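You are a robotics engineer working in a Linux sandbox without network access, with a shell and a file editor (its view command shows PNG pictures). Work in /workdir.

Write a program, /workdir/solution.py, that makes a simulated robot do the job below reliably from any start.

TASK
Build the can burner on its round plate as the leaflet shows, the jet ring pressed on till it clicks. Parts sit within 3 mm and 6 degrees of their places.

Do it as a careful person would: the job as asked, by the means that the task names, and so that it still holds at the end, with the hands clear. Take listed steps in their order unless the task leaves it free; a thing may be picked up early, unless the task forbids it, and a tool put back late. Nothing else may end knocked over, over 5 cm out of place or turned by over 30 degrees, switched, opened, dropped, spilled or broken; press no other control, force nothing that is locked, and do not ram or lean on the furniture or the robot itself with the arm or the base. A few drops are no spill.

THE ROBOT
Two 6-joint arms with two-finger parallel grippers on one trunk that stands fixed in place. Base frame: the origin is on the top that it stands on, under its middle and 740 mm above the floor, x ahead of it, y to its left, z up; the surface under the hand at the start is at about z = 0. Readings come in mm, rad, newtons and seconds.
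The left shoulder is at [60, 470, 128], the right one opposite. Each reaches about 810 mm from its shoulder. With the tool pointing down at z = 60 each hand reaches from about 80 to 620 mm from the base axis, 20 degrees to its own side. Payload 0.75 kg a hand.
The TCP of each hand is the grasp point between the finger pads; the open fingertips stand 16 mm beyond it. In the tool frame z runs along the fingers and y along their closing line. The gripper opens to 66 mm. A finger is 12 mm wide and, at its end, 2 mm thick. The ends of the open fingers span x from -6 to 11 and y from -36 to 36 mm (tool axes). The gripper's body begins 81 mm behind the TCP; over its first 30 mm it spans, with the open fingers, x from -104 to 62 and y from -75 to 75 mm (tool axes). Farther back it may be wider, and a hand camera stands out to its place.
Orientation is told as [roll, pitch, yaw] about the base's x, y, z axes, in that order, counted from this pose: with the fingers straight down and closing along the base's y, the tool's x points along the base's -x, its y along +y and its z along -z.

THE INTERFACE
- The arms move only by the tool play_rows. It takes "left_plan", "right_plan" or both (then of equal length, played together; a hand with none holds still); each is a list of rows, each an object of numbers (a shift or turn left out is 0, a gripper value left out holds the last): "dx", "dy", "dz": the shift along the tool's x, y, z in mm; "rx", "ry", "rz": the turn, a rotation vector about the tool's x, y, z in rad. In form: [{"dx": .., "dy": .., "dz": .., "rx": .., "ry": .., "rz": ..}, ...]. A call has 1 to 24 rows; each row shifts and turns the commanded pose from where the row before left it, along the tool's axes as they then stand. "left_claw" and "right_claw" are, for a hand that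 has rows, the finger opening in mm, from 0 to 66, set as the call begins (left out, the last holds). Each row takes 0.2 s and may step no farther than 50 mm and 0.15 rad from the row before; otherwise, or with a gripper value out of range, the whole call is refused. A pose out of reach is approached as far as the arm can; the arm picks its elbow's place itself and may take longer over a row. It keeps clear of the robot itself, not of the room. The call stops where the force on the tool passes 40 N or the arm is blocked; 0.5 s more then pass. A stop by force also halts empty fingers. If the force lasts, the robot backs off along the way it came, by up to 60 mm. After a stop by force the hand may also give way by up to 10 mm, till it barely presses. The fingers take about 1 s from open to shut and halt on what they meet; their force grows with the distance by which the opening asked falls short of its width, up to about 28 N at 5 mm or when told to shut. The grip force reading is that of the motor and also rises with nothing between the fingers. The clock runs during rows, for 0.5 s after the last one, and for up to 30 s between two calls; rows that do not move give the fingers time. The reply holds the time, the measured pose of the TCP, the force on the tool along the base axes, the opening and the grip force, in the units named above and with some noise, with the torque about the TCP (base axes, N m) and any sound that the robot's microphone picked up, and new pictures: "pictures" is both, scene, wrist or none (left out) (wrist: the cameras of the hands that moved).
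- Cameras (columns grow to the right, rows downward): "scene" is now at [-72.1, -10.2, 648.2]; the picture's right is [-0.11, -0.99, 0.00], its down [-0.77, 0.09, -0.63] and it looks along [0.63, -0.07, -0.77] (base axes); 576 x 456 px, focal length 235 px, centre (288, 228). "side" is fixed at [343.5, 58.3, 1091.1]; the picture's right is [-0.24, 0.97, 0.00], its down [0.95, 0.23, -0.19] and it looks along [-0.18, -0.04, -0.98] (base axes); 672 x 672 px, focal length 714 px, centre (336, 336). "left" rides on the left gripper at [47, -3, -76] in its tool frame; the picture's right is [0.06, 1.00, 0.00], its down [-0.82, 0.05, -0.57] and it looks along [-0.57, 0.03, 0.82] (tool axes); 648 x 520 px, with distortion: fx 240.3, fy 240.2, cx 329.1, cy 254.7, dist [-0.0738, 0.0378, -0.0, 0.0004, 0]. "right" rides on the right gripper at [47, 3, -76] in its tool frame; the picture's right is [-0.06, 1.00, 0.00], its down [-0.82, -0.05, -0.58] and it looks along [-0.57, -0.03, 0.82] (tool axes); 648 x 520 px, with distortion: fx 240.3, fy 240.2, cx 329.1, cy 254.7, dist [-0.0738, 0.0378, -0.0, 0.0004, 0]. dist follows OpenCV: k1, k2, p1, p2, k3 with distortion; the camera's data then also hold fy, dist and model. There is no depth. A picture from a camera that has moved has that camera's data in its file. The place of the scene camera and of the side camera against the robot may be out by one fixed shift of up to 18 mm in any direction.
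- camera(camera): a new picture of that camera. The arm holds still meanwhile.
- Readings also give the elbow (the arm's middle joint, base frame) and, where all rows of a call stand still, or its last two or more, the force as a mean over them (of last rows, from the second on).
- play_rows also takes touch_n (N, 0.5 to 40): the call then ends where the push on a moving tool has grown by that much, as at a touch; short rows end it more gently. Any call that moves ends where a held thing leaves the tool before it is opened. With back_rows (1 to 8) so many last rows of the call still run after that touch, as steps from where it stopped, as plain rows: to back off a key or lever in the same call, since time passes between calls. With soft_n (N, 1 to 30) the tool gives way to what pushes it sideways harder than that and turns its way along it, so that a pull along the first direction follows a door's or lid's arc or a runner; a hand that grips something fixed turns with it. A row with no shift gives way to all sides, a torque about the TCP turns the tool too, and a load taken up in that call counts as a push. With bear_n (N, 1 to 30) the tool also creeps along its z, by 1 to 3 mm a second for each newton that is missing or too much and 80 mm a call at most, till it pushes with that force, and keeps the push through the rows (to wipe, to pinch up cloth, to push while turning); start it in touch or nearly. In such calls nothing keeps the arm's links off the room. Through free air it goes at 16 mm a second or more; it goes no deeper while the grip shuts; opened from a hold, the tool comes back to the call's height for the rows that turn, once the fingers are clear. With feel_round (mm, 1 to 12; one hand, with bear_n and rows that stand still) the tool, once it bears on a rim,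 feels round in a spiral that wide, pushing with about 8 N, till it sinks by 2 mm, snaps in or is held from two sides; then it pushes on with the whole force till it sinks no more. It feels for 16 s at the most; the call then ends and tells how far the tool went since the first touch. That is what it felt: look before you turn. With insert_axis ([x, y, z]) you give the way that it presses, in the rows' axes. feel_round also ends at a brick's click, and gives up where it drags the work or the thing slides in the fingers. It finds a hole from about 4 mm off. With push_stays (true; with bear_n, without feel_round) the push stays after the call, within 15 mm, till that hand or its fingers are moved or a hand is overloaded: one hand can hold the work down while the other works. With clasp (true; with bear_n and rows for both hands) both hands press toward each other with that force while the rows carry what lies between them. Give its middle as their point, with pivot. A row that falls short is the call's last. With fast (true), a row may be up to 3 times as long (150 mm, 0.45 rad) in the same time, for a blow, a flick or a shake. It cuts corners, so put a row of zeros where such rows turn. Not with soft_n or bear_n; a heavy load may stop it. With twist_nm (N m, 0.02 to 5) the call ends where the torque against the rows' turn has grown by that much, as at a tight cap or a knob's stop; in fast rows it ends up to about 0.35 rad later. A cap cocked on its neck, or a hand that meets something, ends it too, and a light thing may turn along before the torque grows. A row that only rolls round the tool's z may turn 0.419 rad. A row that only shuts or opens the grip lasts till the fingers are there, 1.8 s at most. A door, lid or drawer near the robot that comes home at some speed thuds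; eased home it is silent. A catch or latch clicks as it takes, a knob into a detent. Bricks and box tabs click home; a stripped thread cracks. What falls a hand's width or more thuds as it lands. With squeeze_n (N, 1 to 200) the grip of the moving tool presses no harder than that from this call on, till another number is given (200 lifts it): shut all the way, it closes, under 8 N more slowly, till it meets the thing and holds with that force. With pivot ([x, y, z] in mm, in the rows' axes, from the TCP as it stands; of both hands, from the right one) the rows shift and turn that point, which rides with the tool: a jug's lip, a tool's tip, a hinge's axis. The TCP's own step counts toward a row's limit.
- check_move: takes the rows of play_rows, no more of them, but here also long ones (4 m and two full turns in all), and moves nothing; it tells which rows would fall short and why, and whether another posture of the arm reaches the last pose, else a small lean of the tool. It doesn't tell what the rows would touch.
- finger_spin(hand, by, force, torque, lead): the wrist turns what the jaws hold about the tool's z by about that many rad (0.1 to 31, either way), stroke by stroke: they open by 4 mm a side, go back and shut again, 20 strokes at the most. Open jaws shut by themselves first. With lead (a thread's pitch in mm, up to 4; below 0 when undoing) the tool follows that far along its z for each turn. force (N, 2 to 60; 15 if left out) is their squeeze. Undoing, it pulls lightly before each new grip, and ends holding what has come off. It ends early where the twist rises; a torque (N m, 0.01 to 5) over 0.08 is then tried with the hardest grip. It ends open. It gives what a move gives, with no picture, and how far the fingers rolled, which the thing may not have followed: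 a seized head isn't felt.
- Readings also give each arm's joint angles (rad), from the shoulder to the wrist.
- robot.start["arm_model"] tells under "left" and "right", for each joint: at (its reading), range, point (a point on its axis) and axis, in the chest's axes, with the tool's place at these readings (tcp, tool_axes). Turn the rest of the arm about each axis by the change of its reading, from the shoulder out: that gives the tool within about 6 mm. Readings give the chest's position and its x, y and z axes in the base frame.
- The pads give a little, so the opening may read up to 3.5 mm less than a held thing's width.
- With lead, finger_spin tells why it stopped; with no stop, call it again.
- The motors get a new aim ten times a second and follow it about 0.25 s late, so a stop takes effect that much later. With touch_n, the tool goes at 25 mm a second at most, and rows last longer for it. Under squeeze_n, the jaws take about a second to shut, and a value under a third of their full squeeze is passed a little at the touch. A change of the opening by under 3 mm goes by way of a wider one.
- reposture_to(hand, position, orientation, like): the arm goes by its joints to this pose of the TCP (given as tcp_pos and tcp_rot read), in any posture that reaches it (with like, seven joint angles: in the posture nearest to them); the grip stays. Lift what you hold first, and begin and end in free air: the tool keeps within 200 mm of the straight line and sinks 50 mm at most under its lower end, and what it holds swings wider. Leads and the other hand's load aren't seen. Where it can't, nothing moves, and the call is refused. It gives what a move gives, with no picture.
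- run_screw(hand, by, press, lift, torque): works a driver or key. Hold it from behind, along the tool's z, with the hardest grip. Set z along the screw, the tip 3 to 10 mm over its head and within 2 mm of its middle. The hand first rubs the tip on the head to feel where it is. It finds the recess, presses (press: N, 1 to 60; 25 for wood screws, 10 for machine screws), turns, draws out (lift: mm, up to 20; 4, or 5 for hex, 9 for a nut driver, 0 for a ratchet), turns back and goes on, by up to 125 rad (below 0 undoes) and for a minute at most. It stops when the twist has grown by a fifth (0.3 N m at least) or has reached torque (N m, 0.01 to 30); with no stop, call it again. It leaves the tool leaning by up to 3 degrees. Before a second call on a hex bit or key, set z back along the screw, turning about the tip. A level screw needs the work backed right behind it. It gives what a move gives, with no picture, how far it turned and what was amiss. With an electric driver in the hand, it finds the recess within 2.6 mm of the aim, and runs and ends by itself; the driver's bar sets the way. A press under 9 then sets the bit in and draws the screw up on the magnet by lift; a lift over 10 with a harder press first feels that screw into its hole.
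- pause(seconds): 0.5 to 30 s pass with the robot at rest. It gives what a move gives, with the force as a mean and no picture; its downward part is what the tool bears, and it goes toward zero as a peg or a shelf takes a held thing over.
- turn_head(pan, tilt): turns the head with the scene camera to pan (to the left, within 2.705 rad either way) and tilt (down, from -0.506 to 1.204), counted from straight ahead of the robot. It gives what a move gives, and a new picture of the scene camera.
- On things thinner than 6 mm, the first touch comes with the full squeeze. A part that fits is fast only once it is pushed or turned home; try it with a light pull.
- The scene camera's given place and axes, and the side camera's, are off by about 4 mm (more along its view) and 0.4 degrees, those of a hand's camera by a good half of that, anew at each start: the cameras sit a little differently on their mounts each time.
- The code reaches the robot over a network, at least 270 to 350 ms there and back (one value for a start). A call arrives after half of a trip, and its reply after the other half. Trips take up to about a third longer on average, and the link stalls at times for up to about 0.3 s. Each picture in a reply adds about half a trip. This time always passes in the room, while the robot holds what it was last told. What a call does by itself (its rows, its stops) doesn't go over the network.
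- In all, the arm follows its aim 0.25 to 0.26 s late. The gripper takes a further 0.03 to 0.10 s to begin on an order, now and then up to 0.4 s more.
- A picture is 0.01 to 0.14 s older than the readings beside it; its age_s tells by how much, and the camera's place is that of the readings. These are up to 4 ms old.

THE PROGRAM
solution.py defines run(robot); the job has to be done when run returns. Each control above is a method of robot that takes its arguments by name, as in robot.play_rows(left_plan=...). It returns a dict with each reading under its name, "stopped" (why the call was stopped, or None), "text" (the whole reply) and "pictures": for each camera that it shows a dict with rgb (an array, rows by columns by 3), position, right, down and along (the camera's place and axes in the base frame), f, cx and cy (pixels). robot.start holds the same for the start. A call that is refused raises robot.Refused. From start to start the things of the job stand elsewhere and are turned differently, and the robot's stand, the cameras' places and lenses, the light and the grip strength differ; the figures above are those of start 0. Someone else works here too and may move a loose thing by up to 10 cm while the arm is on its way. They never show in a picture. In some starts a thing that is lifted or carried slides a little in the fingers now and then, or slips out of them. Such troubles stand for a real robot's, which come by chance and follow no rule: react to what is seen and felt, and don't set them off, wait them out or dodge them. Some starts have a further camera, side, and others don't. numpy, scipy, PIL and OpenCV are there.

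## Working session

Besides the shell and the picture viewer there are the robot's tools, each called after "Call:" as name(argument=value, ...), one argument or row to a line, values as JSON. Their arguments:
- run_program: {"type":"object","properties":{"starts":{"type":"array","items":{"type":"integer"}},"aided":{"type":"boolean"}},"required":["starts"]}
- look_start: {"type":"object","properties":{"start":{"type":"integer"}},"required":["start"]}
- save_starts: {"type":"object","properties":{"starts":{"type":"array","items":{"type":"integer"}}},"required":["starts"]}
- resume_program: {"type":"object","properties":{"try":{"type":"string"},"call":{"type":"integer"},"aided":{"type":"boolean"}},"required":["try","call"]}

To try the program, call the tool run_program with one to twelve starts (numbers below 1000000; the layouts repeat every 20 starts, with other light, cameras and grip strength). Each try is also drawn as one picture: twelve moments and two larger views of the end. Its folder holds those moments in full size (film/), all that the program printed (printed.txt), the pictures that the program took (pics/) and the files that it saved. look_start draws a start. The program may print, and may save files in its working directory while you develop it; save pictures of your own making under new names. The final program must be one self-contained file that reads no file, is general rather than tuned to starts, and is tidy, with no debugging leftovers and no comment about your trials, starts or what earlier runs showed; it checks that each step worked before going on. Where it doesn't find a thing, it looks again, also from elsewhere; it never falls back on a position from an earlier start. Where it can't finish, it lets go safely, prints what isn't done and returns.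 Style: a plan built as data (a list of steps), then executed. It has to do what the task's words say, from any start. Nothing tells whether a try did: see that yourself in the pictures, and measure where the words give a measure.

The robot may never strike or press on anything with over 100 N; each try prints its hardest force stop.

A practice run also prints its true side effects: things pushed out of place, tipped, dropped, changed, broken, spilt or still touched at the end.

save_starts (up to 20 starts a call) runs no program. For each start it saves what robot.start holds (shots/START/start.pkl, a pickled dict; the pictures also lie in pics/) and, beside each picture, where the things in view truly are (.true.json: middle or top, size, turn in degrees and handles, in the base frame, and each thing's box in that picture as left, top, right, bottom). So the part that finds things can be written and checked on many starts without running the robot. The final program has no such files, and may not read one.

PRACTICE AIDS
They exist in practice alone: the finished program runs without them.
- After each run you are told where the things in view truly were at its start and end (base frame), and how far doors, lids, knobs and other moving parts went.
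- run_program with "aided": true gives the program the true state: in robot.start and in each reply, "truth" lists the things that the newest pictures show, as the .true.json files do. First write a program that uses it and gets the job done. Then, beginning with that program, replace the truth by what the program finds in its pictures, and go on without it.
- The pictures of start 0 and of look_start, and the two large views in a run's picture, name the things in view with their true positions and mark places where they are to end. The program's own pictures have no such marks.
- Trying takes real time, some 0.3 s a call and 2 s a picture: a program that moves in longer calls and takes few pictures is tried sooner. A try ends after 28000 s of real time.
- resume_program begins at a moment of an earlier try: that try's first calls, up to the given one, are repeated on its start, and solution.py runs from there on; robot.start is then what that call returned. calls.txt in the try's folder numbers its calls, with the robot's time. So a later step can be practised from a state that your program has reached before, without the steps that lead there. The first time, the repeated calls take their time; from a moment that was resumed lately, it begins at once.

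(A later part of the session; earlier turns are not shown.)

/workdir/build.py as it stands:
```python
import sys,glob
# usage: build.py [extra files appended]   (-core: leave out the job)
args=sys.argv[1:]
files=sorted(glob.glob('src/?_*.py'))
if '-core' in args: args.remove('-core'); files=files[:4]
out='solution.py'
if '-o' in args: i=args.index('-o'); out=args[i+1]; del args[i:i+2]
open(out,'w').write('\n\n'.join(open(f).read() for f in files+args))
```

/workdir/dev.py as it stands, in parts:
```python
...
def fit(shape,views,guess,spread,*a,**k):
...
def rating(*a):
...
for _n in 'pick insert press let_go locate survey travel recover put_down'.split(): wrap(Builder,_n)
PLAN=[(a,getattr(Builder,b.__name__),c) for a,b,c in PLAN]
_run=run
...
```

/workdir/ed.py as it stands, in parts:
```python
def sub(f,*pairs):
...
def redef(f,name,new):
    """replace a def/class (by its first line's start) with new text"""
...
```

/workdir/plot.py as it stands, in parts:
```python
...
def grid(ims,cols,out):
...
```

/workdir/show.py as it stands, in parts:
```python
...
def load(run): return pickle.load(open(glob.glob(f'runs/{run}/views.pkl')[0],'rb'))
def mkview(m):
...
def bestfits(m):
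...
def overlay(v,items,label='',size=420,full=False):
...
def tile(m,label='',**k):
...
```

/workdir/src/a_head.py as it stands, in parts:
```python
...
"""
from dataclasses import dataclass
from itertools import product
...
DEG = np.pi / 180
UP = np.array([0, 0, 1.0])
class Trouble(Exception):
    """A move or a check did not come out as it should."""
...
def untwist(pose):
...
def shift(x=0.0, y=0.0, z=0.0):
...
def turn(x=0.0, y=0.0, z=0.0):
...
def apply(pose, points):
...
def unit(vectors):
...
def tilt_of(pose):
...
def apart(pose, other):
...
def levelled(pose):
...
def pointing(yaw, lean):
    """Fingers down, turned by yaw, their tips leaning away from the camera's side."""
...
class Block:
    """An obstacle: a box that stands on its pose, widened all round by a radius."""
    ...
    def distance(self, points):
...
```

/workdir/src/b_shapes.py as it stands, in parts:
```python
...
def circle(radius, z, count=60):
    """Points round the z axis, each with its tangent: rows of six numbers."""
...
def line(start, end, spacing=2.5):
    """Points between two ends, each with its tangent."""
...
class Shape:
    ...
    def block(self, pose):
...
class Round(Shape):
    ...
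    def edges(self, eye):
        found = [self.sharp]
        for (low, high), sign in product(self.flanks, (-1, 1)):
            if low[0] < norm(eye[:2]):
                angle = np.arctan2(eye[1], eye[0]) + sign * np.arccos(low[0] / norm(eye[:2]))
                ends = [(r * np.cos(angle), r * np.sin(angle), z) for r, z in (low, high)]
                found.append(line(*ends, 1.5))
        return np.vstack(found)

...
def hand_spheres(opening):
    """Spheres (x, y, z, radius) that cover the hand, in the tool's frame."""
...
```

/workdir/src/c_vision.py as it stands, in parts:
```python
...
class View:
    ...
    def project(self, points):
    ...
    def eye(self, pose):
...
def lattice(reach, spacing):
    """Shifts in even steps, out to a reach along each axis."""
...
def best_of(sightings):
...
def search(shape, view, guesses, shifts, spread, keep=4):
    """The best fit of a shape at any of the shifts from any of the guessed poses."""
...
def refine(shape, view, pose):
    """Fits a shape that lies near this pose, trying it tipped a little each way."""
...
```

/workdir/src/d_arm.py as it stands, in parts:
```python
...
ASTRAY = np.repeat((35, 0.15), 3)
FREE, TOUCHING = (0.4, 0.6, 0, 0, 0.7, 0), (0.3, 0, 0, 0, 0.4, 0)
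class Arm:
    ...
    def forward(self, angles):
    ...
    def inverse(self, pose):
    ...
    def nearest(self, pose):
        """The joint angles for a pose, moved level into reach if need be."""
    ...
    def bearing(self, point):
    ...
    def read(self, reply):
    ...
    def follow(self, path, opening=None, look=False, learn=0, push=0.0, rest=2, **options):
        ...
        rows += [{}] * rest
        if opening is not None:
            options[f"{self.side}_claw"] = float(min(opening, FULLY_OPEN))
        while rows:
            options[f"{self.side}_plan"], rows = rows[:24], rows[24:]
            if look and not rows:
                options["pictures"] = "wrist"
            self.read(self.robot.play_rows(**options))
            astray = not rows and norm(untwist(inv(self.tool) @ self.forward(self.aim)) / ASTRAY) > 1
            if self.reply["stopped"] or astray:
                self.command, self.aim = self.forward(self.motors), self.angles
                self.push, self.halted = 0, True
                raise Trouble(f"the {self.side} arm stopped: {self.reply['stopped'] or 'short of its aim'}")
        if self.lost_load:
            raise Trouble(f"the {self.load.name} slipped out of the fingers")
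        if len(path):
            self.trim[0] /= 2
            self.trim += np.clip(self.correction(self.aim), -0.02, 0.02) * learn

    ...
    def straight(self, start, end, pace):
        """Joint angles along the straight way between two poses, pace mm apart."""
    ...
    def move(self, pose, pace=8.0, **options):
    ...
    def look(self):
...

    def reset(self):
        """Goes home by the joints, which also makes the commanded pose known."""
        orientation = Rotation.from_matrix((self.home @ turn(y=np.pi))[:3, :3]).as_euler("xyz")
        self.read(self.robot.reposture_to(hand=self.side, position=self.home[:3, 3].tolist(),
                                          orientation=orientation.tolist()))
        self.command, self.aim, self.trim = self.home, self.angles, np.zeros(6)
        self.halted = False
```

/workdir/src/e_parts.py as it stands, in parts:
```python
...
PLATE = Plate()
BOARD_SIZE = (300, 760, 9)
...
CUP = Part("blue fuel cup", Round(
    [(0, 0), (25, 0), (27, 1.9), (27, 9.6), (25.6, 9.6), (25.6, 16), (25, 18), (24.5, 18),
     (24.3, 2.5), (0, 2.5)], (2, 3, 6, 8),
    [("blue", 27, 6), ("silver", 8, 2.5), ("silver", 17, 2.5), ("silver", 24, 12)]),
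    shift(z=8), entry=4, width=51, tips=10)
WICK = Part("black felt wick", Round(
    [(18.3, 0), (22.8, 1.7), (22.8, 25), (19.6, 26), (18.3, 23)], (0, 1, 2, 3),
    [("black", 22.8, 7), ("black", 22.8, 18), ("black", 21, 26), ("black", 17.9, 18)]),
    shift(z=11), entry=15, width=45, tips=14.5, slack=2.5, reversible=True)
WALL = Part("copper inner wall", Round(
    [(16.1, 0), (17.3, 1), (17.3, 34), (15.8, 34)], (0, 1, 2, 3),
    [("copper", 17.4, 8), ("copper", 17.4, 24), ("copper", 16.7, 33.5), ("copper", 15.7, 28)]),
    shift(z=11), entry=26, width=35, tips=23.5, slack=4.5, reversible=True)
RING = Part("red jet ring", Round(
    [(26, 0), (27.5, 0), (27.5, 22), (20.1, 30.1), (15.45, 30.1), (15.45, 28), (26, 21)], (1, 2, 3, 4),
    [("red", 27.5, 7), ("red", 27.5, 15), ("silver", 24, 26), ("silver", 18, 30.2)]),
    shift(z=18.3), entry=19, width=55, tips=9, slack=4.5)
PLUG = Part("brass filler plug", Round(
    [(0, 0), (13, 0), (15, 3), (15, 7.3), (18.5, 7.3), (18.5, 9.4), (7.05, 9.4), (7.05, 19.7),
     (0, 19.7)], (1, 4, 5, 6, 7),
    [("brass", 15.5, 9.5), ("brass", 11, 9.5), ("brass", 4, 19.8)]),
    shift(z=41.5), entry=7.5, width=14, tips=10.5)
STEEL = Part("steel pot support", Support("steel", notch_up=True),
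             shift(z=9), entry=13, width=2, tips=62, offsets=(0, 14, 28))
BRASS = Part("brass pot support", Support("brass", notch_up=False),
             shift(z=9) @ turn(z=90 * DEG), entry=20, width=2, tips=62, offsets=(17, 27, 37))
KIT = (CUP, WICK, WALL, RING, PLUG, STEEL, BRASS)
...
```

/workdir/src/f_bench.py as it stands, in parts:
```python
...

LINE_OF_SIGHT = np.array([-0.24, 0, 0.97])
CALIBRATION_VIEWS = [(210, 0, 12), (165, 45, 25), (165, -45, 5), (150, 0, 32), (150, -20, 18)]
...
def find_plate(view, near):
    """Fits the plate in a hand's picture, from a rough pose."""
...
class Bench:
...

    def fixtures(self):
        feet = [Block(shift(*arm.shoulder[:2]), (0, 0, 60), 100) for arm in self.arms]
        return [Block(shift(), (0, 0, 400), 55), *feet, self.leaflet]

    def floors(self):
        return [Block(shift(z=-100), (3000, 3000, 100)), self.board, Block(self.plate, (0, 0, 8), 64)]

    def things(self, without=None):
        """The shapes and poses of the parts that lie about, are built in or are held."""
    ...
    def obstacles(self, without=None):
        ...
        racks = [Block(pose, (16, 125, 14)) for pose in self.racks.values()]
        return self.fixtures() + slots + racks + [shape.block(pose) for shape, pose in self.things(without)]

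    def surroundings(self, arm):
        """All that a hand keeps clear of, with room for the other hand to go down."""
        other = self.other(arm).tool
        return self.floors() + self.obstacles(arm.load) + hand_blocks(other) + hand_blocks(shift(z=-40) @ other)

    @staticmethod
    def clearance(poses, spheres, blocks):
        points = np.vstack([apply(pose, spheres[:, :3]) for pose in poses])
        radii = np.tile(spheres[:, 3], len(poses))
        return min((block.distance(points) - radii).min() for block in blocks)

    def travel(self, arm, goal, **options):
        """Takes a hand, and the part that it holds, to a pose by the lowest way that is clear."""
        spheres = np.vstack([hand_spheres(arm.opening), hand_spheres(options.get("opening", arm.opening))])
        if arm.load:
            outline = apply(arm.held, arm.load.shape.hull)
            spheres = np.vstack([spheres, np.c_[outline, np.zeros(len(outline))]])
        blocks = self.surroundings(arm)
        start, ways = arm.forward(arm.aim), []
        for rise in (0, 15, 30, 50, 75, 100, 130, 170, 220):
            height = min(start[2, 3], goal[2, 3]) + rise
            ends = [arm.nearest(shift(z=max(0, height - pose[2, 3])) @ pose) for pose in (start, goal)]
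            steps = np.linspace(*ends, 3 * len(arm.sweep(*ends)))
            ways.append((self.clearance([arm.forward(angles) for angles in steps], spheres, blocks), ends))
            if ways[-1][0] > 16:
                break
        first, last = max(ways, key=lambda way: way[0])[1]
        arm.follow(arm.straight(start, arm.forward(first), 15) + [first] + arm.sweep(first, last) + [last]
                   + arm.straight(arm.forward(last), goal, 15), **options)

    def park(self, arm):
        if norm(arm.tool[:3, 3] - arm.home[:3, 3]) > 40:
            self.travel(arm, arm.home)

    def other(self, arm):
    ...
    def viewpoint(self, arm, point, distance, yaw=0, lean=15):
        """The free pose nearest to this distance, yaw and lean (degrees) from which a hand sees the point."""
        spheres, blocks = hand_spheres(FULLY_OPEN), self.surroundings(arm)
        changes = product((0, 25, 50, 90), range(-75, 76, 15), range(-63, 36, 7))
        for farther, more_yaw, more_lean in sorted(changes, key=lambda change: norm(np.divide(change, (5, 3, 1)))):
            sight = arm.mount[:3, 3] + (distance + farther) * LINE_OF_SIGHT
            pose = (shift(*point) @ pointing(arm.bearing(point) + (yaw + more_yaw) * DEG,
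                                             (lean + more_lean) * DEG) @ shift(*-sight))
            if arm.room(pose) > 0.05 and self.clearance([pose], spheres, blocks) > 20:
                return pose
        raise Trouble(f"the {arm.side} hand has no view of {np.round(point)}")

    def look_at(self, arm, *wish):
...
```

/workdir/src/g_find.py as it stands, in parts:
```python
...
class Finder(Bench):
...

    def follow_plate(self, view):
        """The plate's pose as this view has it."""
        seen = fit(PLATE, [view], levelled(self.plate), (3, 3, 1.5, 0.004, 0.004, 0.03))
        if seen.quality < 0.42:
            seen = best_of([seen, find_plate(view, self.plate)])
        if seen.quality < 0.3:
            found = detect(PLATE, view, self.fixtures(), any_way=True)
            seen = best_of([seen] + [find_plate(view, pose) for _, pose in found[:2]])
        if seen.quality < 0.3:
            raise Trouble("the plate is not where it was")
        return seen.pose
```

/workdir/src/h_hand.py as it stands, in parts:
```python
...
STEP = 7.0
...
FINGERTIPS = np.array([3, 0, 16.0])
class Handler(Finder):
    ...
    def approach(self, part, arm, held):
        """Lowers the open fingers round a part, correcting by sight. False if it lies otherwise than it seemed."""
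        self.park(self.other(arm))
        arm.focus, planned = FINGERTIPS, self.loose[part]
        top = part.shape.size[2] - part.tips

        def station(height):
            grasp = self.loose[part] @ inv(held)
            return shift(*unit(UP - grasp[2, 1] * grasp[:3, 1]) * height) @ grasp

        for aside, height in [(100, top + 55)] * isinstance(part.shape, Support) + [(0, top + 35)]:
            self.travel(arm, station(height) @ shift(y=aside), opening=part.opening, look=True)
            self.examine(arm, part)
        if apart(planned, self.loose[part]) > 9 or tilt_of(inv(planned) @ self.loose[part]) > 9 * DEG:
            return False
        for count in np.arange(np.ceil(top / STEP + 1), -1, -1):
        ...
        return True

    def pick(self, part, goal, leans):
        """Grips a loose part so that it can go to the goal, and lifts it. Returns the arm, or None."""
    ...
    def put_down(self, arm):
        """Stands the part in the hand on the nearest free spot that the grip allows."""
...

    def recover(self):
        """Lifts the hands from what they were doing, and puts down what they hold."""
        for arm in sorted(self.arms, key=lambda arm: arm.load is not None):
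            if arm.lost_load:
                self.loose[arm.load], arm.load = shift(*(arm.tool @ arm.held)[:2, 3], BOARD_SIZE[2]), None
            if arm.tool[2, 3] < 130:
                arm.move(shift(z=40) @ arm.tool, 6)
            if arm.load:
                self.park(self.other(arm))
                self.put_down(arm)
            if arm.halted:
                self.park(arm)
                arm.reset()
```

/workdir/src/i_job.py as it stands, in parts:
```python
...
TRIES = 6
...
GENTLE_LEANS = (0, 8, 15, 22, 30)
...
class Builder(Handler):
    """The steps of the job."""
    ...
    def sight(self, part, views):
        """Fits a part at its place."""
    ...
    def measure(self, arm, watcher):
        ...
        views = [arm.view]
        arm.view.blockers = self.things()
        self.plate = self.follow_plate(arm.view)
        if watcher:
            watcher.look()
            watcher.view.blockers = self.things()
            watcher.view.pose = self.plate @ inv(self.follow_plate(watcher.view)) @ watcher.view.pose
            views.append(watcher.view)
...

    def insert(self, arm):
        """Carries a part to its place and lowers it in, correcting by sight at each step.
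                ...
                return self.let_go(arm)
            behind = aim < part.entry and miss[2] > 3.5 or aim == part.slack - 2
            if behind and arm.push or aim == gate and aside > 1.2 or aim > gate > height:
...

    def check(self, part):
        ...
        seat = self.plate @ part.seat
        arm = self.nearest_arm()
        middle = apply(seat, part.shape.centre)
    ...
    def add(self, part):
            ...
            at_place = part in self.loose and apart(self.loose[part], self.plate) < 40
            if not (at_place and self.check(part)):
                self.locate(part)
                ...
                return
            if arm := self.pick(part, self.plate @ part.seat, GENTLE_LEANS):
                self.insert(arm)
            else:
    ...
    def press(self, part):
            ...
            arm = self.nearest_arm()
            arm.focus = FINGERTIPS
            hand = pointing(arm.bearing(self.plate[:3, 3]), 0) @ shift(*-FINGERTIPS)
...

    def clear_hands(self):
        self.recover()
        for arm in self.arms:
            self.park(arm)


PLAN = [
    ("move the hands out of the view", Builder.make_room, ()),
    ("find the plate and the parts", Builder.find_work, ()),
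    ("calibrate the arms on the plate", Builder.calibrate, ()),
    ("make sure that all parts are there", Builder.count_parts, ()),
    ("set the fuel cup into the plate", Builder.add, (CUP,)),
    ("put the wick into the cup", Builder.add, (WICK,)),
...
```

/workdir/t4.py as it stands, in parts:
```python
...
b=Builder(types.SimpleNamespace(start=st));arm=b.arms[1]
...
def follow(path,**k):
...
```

View /workdir/v/a.png

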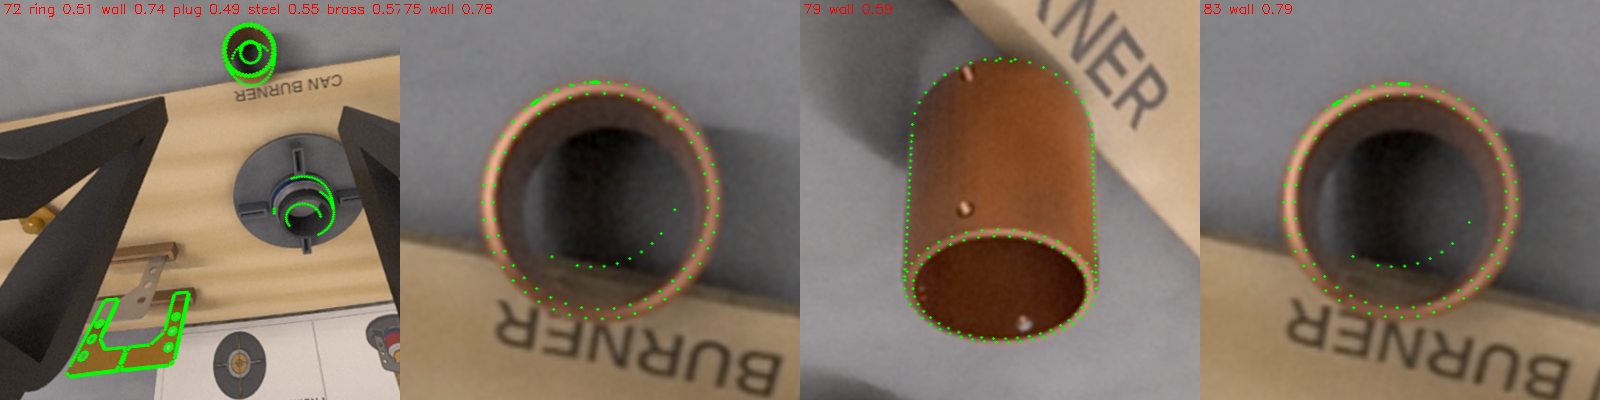

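```bash
cd /workdir && cat > t5.py <<'E'
from show import *
ims=[]
for run,n in (('018_start35',87),('018_start35',93),('018_start27',79)):
    m=[m for m in load(run) if m['n']==n][0];v=mkview(m)
    im=cv2.resize(v.rgb[...,::-1],None,fx=1,fy=1)
    for r,z in ((50,0),(50,40),(45,60),(35,100),(20,140),(20,200)):
        for p in v.project(circle(r,z)[:,:3]): cv2.circle(im,tuple(np.round(p).astype(int)),1,(0,255,0),-1)
    ims.append(im)
grid(ims,3,'v/a.png')
E
python3 t5.py
```

```text
(no output)
```

View /workdir/v/a.png

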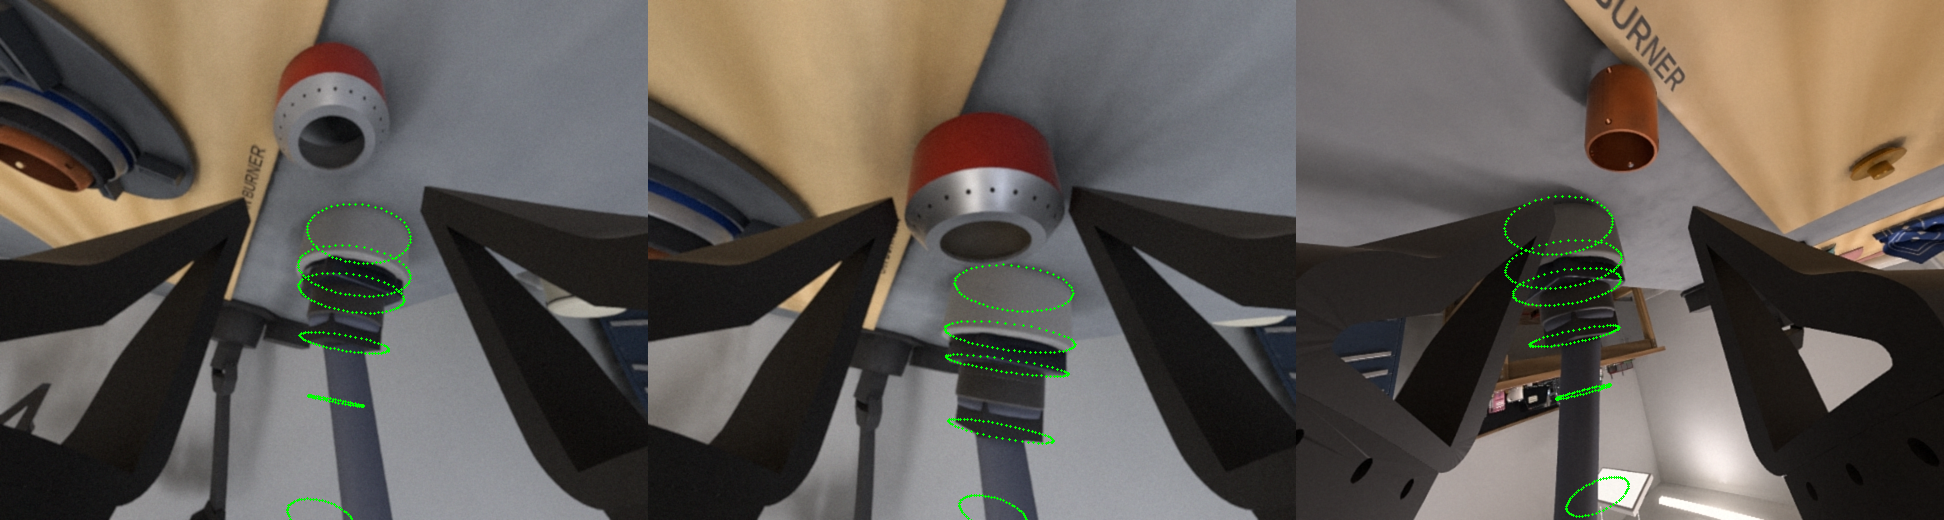

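```bash
cd /workdir && python3 lg.py 018_start37 0 400 | grep -B3 -A6 "!! play_rows stopped" | grep -v stock | cut -c1-170; python3 -c "
import pickle;s=pickle.load(open('shots/0/start.pkl','rb'));print(list(s))"; python3 slides.py '018*' | tail -30 | cut -c1-160
```

```text
23 examine cup [160.5 -155.5 9.2] axis [-0.3 -0.7] cup 0.59/172
24 examine cup [160.5 -155.8 9.1] axis [-0.3 -0.6] cup 0.53/171
25 held cup w 51.5 d [-0.1 0.1 0.2 -0.2 -0.1 0] rel [-145.9 -134.4 -17.0] [-0.2 -0.6] F 5.8 cup 0.46/152
26 !! play_rows stopped in row 8 (right hand): the held thing left the tool; the commanded pose is now the measured one ['stopped in row 8 (right hand): the held thing le
26 TROUBLE in follow the right arm stopped: stopped in row 8 (right hand): the held thing left the tool; the commanded pose is now the measured one
31 detect cup 0.61 [159.0 -158.0 1.0] t1 0.61 [159.0 -158.0 0] t1
31 grip cup ('right', 'tip [0 1.3 11.3] lean 15')
32 examine cup [158.5 -158.1 9.2] axis [-0.5 -0.6] cup 0.62/174
33 examine cup [158.5 -158.1 9.2] axis [-0.3 -0.6] cup 0.63/173
['stopped', 'text', 'time', 'left_tcp_pos', 'left_tcp_rot', 'left_contact_force', 'left_wrist_torque', 'left_gripper_width', 'left_grasp_force', 'left_joint angles', 'left_elbow', 'right_tcp_pos', 'right_tcp_rot', 'right_contact_force', 'right_wrist_torque', 'right_gripper_width', 'right_grasp_force', 'right_joint angles', 'right_elbow', 'chest position', 'chest axes', 'head pan, tilt', 'pictures', 'arm_model']
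018_start27 brass [-0.5 -2.6 -1.8 -2.3  0.4 -0.4] w 1.2 1.2 minq 0.69 [(18, array([-2.7, -1.6, -2.2]))]
018_start28 steel [ 0.1  0.5 -2.6 -0.1 -0.3 -0.1] w 1.5 1.5 minq 0.54 [(2, array([ 0.3, -2.7, -0.1]))]
018_start33 cup [-0.  -0.2 -3.5  1.8  0.2  0. ] w 51.5 49.0 minq 0.55 [(2, array([-0.2, -3.8,  1.2]))]
018_start33 steel [0.5 2.1 2.9 0.4 0.  0.1] w 1.4 1.4 minq 0.44 [(2, array([1.6, 2.3, 0.5]))]
018_start34 wick [ 0.1 -0.1 -3.4  0.8 -0.2  0. ] w 44.0 44.0 minq 0.53 [(2, array([ 0.1, -3.6,  0.9]))]
018_start35 ring [ 0.1  9.7  8.  36.5 -0.1 -0.3] w 53.6 53.6 minq 0.6 [(3, array([1.5, 0.3, 6. ])), (4, array([2.5, 0.6, 9.6])), (5, array([1. , 0.3, 4.1])), (6
018_start35 ring [  0.1 -13.3   6.9 -60.7  -0.8   0.1] w 53.6 53.6 minq 0.48 [(3, array([-1. ,  0.1, -3.7])), (4, array([-2.1,  0.5, -7.5])), (5, array([ -2.7, 
018_start36 steel [-0.3  0.2 -2.6 -0.4 -0.1 -0. ] w 1.6 1.6 minq 0.6 [(2, array([ 0.2, -2.8, -0.2]))]
018_start37 steel [-0.4  1.5  2.8  0.1  0.5  0.1] w 1.4 1.4 minq 0.52 [(2, array([1.1, 2.6, 0.3]))]
```

```bash
cd /workdir && cat > e3.py <<'E'
from ed import *
sub('e','''    [(18.3, 0), (22.8, 1.7), (22.8, 25), (19.6, 26), (18.3, 23)], (0, 1, 2, 3),''',
'''    [(18.3, 0), (22.8, 1.7), (22.8, 25), (19.6, 26), (18.3, 23), (19, 1)], (0, 1, 2, 3),''',
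'''(17.3, 34), (15.8, 34)], (0, 1, 2, 3),''','''(17.3, 34), (15.8, 34), (16.6, 0.5)], (0, 1, 2, 3),''')
redef('d','reset','''
    def reset(self):
        """Goes home by the joints, which also makes the commanded pose known."""
        orientation = Rotation.from_matrix((self.home @ turn(y=np.pi))[:3, :3]).as_euler("xyz")
        self.read(self.robot.reposture_to(hand=self.side, position=self.home[:3, 3].tolist(),
                                          orientation=orientation.tolist(),
                                          like=np.insert(self.inverse(self.home), 2, 0).tolist()))
        self.command, self.aim, self.trim = self.home, self.angles, np.zeros(6)
        self.halted = False
        self.check_arrival()

    def check_arrival(self, ended=True):
        """Raises Trouble if the last call was stopped, or if the move has ended far from its aim."""
        astray = ended and norm(untwist(inv(self.tool) @ self.forward(self.aim)) / ASTRAY) > 1
        if self.reply["stopped"] or astray:
            self.command, self.aim = self.forward(self.motors), self.angles
            self.trim, self.push, self.halted = np.zeros(6), 0, True
            raise Trouble(f"the {self.side} arm stopped: {self.reply['stopped'] or 'short of its aim'}")
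''')
sub('d','''            astray = not rows and norm(untwist(inv(self.tool) @ self.forward(self.aim)) / ASTRAY) > 1
            if self.reply["stopped"] or astray:
                self.command, self.aim = self.forward(self.motors), self.angles
                self.push, self.halted = 0, True
                raise Trouble(f"the {self.side} arm stopped: {self.reply['stopped'] or 'short of its aim'}")
''','''            self.check_arrival(ended=not rows)
''')
redef('f','fixtures','''
    def fixtures(self):
        trunk = [Block(shift(), (0, 0, 65), 55), Block(shift(), (0, 0, 400), 40)]
        feet = [Block(shift(*arm.shoulder[:2]), (0, 0, 60), 100) for arm in self.arms]
        return [*trunk, *feet, self.leaflet]
''')
redef('f','clearance','''
    def gaps(poses, spheres, blocks):
        """The narrowest gap to each of the blocks, for spheres that pass through these poses."""
        points = np.vstack([apply(pose, spheres[:, :3]) for pose in poses])
        radii = np.tile(spheres[:, 3], len(poses))
        return np.array([(block.distance(points) - radii).min() for block in blocks])
''')
redef('f','travel','''
    def travel(self, arm, goal, **options):
        """Takes a hand, and the part that it holds, to a pose by the plainest way that is clear."""
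        spheres = np.vstack([hand_spheres(arm.opening), hand_spheres(options.get("opening", arm.opening))])
        if arm.load:
            outline = apply(arm.held, arm.load.shape.hull)
            spheres = np.vstack([spheres, np.c_[outline, np.ones(len(outline))]])
        blocks, start, ways = self.surroundings(arm), arm.forward(arm.aim), []
        for bend, rise in product((0, 70, -70), (0, 15, 30, 50, 75, 100, 130, 170, 220)):
            height = min(start[2, 3], goal[2, 3]) + rise
            first, last = (arm.nearest(shift(z=max(0, height - end[2, 3])) @ end) for end in (start, goal))
            middle = (first + last) / 2
            if bend:
                middle = arm.nearest(shift(bend) @ arm.forward(middle))
            steps = [first, *arm.sweep(first, middle, 3), *arm.sweep(middle, last, 3)]
            lack = np.maximum(ROOMY - self.gaps([arm.forward(step) for step in steps], spheres, blocks), 0)
            ways.append(((lack ** 3).sum() + rise + 3 * abs(bend), first, middle, last))
            if lack.max() < 1:
                break
        _, first, middle, last = min(ways, key=lambda way: way[0])
        arm.follow([*arm.straight(start, arm.forward(first), 15), first, *arm.sweep(first, middle),
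                    *arm.sweep(middle, last), last, *arm.straight(arm.forward(last), goal, 15)], **options)
''')
sub('f','''self.clearance([pose], spheres, blocks) > 20:
                return pose
        raise Trouble(f"the {arm.side} hand has no view of {np.round(point)}")''','''self.gaps([pose], spheres, blocks).min() > ROOMY + 3:
                return pose
        return arm.home''','''LINE_OF_SIGHT =''','''ROOMY = 17.0
LINE_OF_SIGHT =''')
redef('d','sweep','''
    @staticmethod
    def sweep(start, end, fineness=1):
        """Joint angles in even steps between two postures."""
        count = int((np.abs(end - start) / (0.06, 0.06, 0.1, 0.11, 0.11, 0.11)).max() * fineness) + 1
        return np.linspace(start, end, count + 1)[1:]
''')
redef('h','stance','''
    def narrowest(self, part, pose, tool, opening, rise):
        """The narrowest gap for a hand that goes down to a part at this pose; below 0 it would touch."""
        spheres = hand_spheres(opening)
        beside = [block for block in self.obstacles(part) if not block.radius or apart(block.pose, pose) > 10]
        return self.gaps([tool, shift(z=15) @ tool, shift(z=rise) @ tool], spheres, beside).min()

    def stance(self, arm, part, pose, held, opening, rise):
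        """The cheapest turn of a part at this pose for a hand that holds it so: (cost, pose)."""
        best = (np.inf, None)
        for spin in part.shape.spins:
            tool = pose @ turn(z=spin) @ inv(held)
            room = min(arm.room(tool), arm.room(shift(z=rise) @ tool))
            if room < 0.02:
                continue
            roll, spun = arm.inverse(tool)[[3, 5]]
            cost = max(0, 0.25 - room) * 10 + 0.5 * roll ** 2 + 0.2 * spun ** 2 + 3 * abs(tool[2, 1])
            if cost < best[0] and self.gaps([tool], hand_spheres(opening), self.floors()).min() > 1.5:
                gap = self.narrowest(part, pose, tool, opening, rise)
                if gap > 2.5 and cost + 15 / gap < best[0]:
                    best = (cost + 15 / gap, pose @ turn(z=spin))
        return best
''')
sub('h','''arm.focus, planned = FINGERTIPS, self.loose[part]''','''arm.focus = FINGERTIPS''',
'''        if apart(planned, self.loose[part]) > 9 or tilt_of(inv(planned) @ self.loose[part]) > 9 * DEG:
''','''        gap = self.narrowest(part, self.loose[part], station(0), part.opening, 30)
        if gap <= 0 or arm.room(station(0)) < -0.06:
''','False if it lies otherwise than it seemed','False if there is no room',
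'''"""The narrowest gap for a hand that goes down to a part at this pose; below 0 it would touch."""''',
'''"""The narrowest gap between other things and a hand that goes down to a part at this pose."""''')
redef('h','recover','''
    def recover(self):
        """Lifts the hands from what they were doing, and puts down what they hold."""
        for arm in sorted(self.arms, key=lambda arm: arm.load is not None):
            for _ in range(2):
                if arm.lost_load:
                    self.loose[arm.load] = shift(*(arm.tool @ arm.held)[:2, 3], BOARD_SIZE[2])
                    arm.load = None
                if arm.tool[2, 3] < (170 if arm.halted else 100):
                    with suppress(Trouble):
                        arm.move(shift(z=(190 if arm.halted else 120) - arm.tool[2, 3]) @ arm.tool)
            if arm.halted:
                arm.reset()
            if arm.load:
                self.park(self.other(arm))
                self.put_down(arm)
''')
sub('a','from dataclasses','from contextlib import suppress\nfrom dataclasses')
redef('g','follow_plate','''
    def follow_plate(self, view):
        """The plate's pose as this view has it."""
        view.blockers = self.things()
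        seen = fit(PLATE, [view], levelled(self.plate), (3, 3, 1.5, 0.004, 0.004, 0.03))
        if seen.quality < 0.42:
            moved = find_plate(view, self.plate)
            seen = moved if moved.quality > seen.quality + 0.12 else seen
        if seen.quality < 0.33:
            raise Trouble("the plate is not where it was")
        return seen.pose
''')
sub('i','''        arm.view.blockers = self.things()
        self.plate = self.follow_plate(arm.view)
        if watcher:
            watcher.look()
            watcher.view.blockers = self.things()
''','''        self.plate = self.follow_plate(arm.view)
        if watcher:
            watcher.look()
''','''            behind = aim < part.entry''','''            if height > max(aim + STEP, gate) or arm.room(hand_at(aim)) < -0.15:
                break
            behind = aim < part.entry''')
redef('i','check','''
    def look_at_plate(self, yaw=45):
        """A view of the burner from between two slots, with the plate measured in it."""
        arm = min(self.arms, key=lambda arm: apart(arm.tool, self.plate))
        self.park(self.other(arm))
        middle = apply(self.plate, 35 * UP)
        self.look_at(arm, middle, 165, -yaw * arm.sign - arm.bearing(middle) / DEG, 27)
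        self.plate = self.follow_plate(arm.view)
        return arm.view

    def check(self, part, view):
        """Notes a part as built in if it sits right, else as loose. False if it is not at the plate at all."""
        seat, seen = self.plate @ part.seat, self.sight(part, [view])
        askew = best_of(refine(part.shape, view, seat @ shift(z=share * part.entry)) for share in (0.3, 0.9))
        if askew.evidence > 1.25 * seen.evidence + 5 and askew.quality > seen.quality:
            seen = askew
        off, there = inv(seat) @ seen.pose, rating(part.shape, view, seen) > 0.28
        if there and norm(off[:2, 3]) < 2.7 and abs(off[2, 3]) < 2.7 and tilt_of(off) < 5.5 * DEG:
            self.loose.pop(part, None)
            self.built[part] = inv(self.plate) @ seen.pose
        else:
            self.built.pop(part, None)
            self.loose[part] = seen.pose
        return there

    def take_up_again(self):
        """After a mishap: frees the hands, and checks the burner from the top down to what still sits."""
        self.recover()
        if self.built:
            view = self.look_at_plate()
            for part in reversed(KIT):
                if part in self.built and self.check(part, view) and part in self.built:
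                    return
''')
redef('i','nearest_arm','')
sub('i','''            if not (at_place and self.check(part)):''','''            if not (at_place and self.check(part, self.look_at_plate())):''',
'''                return
            if arm := self.pick(part, self.plate''','''                return
            if any(later in self.built for later in KIT[KIT.index(part):]):
                break
            if arm := self.pick(part, self.plate''')
redef('i','press','''
    def touch(self, part):
        """Sets the two fingertips of a hand on a built part's top. Returns the arm."""
        def hand_at(arm, lean, height):
            top = apply(self.plate @ self.built[part], (part.shape.size[2] + height) * UP)
            return shift(*top) @ pointing(arm.bearing(top), lean * DEG) @ shift(*-FINGERTIPS)

        def ease(way):
            return min(way[0].room(hand_at(*way, 4 * STEP)), 0.2) - way[1] / 200 - apart(way[0].tool, self.plate) / 9000

        arm, lean = max(product(self.arms, GENTLE_LEANS), key=ease)
        self.park(self.other(arm))
        arm.focus = FINGERTIPS
        self.travel(arm, hand_at(arm, lean, 4 * STEP), opening=33, look=True)
        for count in (3, 2, 1, 0):
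            self.plate = self.follow_plate(arm.view)
            arm.move(hand_at(arm, lean, count * STEP), 3.6, look=True, learn=FREE if count else 0)
        if apart(arm.tool, hand_at(arm, lean, 0)) > 3:
            raise Trouble(f"the fingers missed the top of the {part.name}")
        return arm

    def press(self, part):
        """Presses a part down, a little harder each time, till it clicks."""
        if not any(arm.clicks for arm in self.arms):
            arm = self.touch(part)
            for force in range(3, 22, 3):
                if not arm.clicks:
                    arm.follow([arm.aim] * 4, push=force)
            arm.follow([arm.aim] * 4)
            arm.move(shift(z=30) @ arm.tool, 5)
            self.check(part, self.look_at_plate())
        if part not in self.built or not any(arm.clicks for arm in self.arms):
            raise Trouble(f"the {part.name} has not clicked into place")

    def look_over(self):
        """Checks all the parts that show on the finished burner."""
        view = self.look_at_plate()
        for part in (RING, PLUG, STEEL, BRASS):
            if not self.check(part, view) or part not in self.built:
                raise Trouble(f"the {part.name} has shifted")
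''')
s=open('src/i_job.py').read()
s=s[:s.index('PLAN = [')]+'''@dataclass(frozen=True)
class Step:
    text: str
    action: object
    parts: tuple = ()


PLAN = [
    Step("move the hands out of the view", Builder.make_room),
    Step("find the plate", Builder.find_work),
    Step("calibrate the arms on the plate", Builder.calibrate),
    Step("make sure that all parts are there", Builder.count_parts),
    Step("set the fuel cup into the plate", Builder.add, (CUP,)),
    Step("put the wick into the cup", Builder.add, (WICK,)),
    Step("put the inner wall into the wick", Builder.add, (WALL,)),
    Step("set the jet ring on the cup", Builder.add, (RING,)),
    Step("press the jet ring on till it clicks", Builder.press, (RING,)),
    Step("put the filler plug in", Builder.add, (PLUG,)),
    Step("slot the steel pot support in", Builder.add, (STEEL,)),
    Step("slot the brass pot support in across it", Builder.add, (BRASS,)),
    Step("look the burner over", Builder.look_over),
    Step("take the hands clear", Builder.clear_hands),
]


def run(robot):
    """Works through the plan. After a mishap it goes on from the first step that does not hold."""
    builder, done, mishaps, upset = Builder(robot), [], [], False
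    while steps := [step for step in PLAN if step not in done]:
        if mishaps.count(steps[0]) == TRIES:
            builder.give_up()
            print(f"Not done: {'; '.join(step.text for step in steps)}.")
            return
        try:
            if upset:
                builder.take_up_again()
                done, upset = [step for step in done if set(step.parts) <= set(builder.built)], False
            else:
                steps[0].action(builder, *steps[0].parts)
                done.append(steps[0])
        except (Trouble, robot.Refused) as trouble:
            print(f"Trouble: {trouble}.")
            mishaps.append(steps[0])
            upset = True
    print("The can burner is built.")
'''
open('src/i_job.py','w').write(s)
redef('i','clear_hands','''
    def clear_hands(self):
        for arm in self.arms:
            self.park(arm)

    def give_up(self):
        """Puts down what the hands hold, and takes them clear."""
        for _ in range(TRIES):
            with suppress(Trouble, self.robot.Refused):
                self.recover()
                return self.clear_hands()
''')
sub('dev.py',"PLAN=[(a,getattr(Builder,b.__name__),c) for a,b,c in PLAN]","PLAN=[Step(s.text,getattr(Builder,s.action.__name__),s.parts) for s in PLAN]")
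E
python3 e3.py && python3 build.py dev.py && python3 t4.py | awk 'NR%3==1' && cat > t5.py <<'E'
from show import *
V=load('018_start27')
for n in (72,75,79,83,135,136,137,147,148,149,150):
    m=[m for m in V if m['n']==n][0];v=mkview(m);f=bestfits(m)['wall']
    r=refine(WALL.shape,v,f['pose']);print(n,r.pose[:2,2]*57.3,r.quality,r.points)
E
python3 t5.py
```

```text
[ 1.47 -0.08  2.29  0.22  0.51 -0.82] [  75. -104.   68.] 44.0 [106, 108, 114]
[ 1.47 -0.17  2.21  0.17  0.67 -0.76] [  75. -104.  112.] 88.0 [121, 120, 122]
[ 1.47 -0.23  2.11  0.14  0.82 -0.72] [  75. -104.  155.] 131.0 [148, 144, 143]
[ 1.47 -0.25  2.03  0.13  0.92 -0.7 ] [  75. -104.  184.] 160.0 [170, 164, 162]
[ 1.32 -0.11  1.88  0.06  0.94 -0.43] [153. -70. 186.] 163.0 [135, 125, 119]
[ 1.24  0.    1.76 -0.03  0.95 -0.14] [211. -53. 184.] 162.0 [127, 116, 108]
[ 1.29  0.05  1.71 -0.14  0.95  0.18] [212. -40. 183.] 161.0 [126, 115, 107]
[ 1.33  0.09  1.67 -0.26  0.96  0.49] [212. -26. 183.] 163.0 [128, 117, 109]
[ 1.37  0.12  1.64 -0.33  0.97  0.7 ] [211. -15. 184.] 165.0 [130, 119, 112]
[ 1.37  0.15  1.73 -0.37  0.85  0.76] [211. -15. 143.] 124.0 [89, 78, 71]
[ 1.37  0.2   1.81 -0.41  0.73  0.82] [211. -15. 102.] 83.0 [48, 37, 30]
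72 [-19.43  -0.75] 0.7246900076114391 165
75 [-10.84   9.68] 0.713046925036771 163
79 [-18.79  -1.82] 0.5910439122086385 150
83 [-7.45  5.64] 0.7074184737110492 164
135 [-11.17  -3.85] 0.7092068193177176 163
136 [-7.26 -7.07] 0.709309880899739 165
137 [-17.93  -0.76] 0.7064328132144175 166
147 [-6.89 10.85] 0.7452316394595477 162
148 [-18.74  -1.7 ] 0.6673253774033912 165
149 [-17.7   -0.94] 0.816393260769616 164
150 [-17.78  -1.68] 0.6846827306942423 163
```

```bash
cd /workdir && cat > t5.py <<'E'
from show import *
V=load('018_start27');ims=[]
true=bestfits([m for m in V if m['n']==79][0])['wall']['pose']
for n in (75,136):
    m=[m for m in V if m['n']==n][0];v=mkview(m);f=bestfits(m)['wall']
    r=refine(WALL.shape,v,f['pose']);ims.append(overlay(v,[(WALL.shape,r.pose,v.pose,[])],'%.2f'%r.quality))
    r=search(WALL.shape,v,[true],lattice((6,6,3),1),(5,5,5,.01,.01,.01));ims.append(overlay(v,[(WALL.shape,r.pose,v.pose,[])],'%.2f'%r.quality));print(v.eye(r.pose),r.pose[:2,2]*57.3)
grid(ims,4,'v/a.png')
E
python3 t5.py
```

```text
[ -0.43 -14.37 166.13] [-18.67  -1.72]
[ -9.25  -2.45 167.3 ] [-18.67  -1.71]
```

View /workdir/v/a.png

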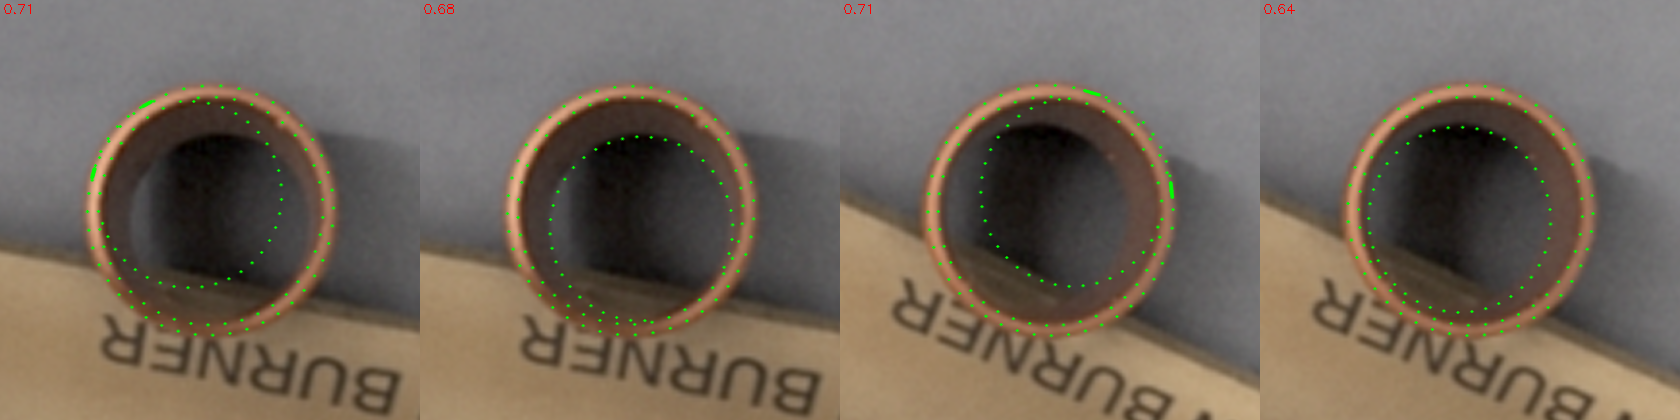

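```bash
cd /workdir && cat > e4.py <<'E'
from ed import *
sub('b','found.append(line(*ends, 1.5))','found.append(line(*ends, max(1.5, 0.9 / norm(unit(eye - ends[1])[:2]))))')
sub('f','''        for bend, rise in product((0, 70''','''        wanted = np.clip(self.gaps([start, goal], spheres, blocks) + 6, 8, ROOMY)
        for bend, rise in product((0, 70''','np.maximum(ROOMY - self.gaps','np.maximum(wanted - self.gaps','(lack ** 3).sum()','5 * (lack ** 2).sum()')
E
python3 e4.py; python3 build.py dev.py; python3 t4.py | awk 'NR%4==1'; cat > t5.py <<'E'
from show import *
V=load('018_start27')
for n in (72,75,79,83,135,136,137,147,148,149,150):
    m=[m for m in V if m['n']==n][0];v=mkview(m);f=bestfits(m)['wall']
    r=refine(WALL.shape,v,f['pose']);print(n,r.pose[:2,2]*57.3,r.quality,r.points)
E
python3 t5.py
```

```text
[ 1.47 -0.08  2.29  0.22  0.5  -0.82] [  75. -104.   66.] 43.0 [105, 108, 114]
[ 1.47 -0.15  2.22  0.18  0.64 -0.77] [  75. -104.  104.] 80.0 [117, 117, 119]
[ 1.27  0.03  2.    0.05  0.68 -0.36] [180. -63. 104.] 82.0 [49, 39, 33]
[ 1.26  0.11  1.91 -0.11  0.7   0.07] [210. -47. 101.] 80.0 [45, 34, 26]
[ 1.32  0.16  1.85 -0.28  0.72  0.5 ] [211. -30. 102.] 81.0 [46, 35, 27]
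[ 1.37  0.2   1.81 -0.41  0.73  0.82] [211. -15. 104.] 85.0 [50, 39, 32]
72 [-19.36  -1.13] 0.7369737721378862 141
75 [-18.03  -1.46] 0.6942977516432243 123
79 [-18.79  -1.82] 0.5910439122086385 150
83 [-18.36  -1.24] 0.7029823586370851 123
135 [-17.83  -1.49] 0.6998652860553896 120
136 [-7.34 -6.74] 0.6824933493987653 126
137 [-18.2   -0.69] 0.7302928774006204 132
147 [-18.03  -1.26] 0.791989205319978 116
148 [-18.4   -1.02] 0.7168137040345854 139
149 [-17.98  -1.07] 0.7901461379402992 126
150 [-17.91  -1.66] 0.7099350588550467 147
```

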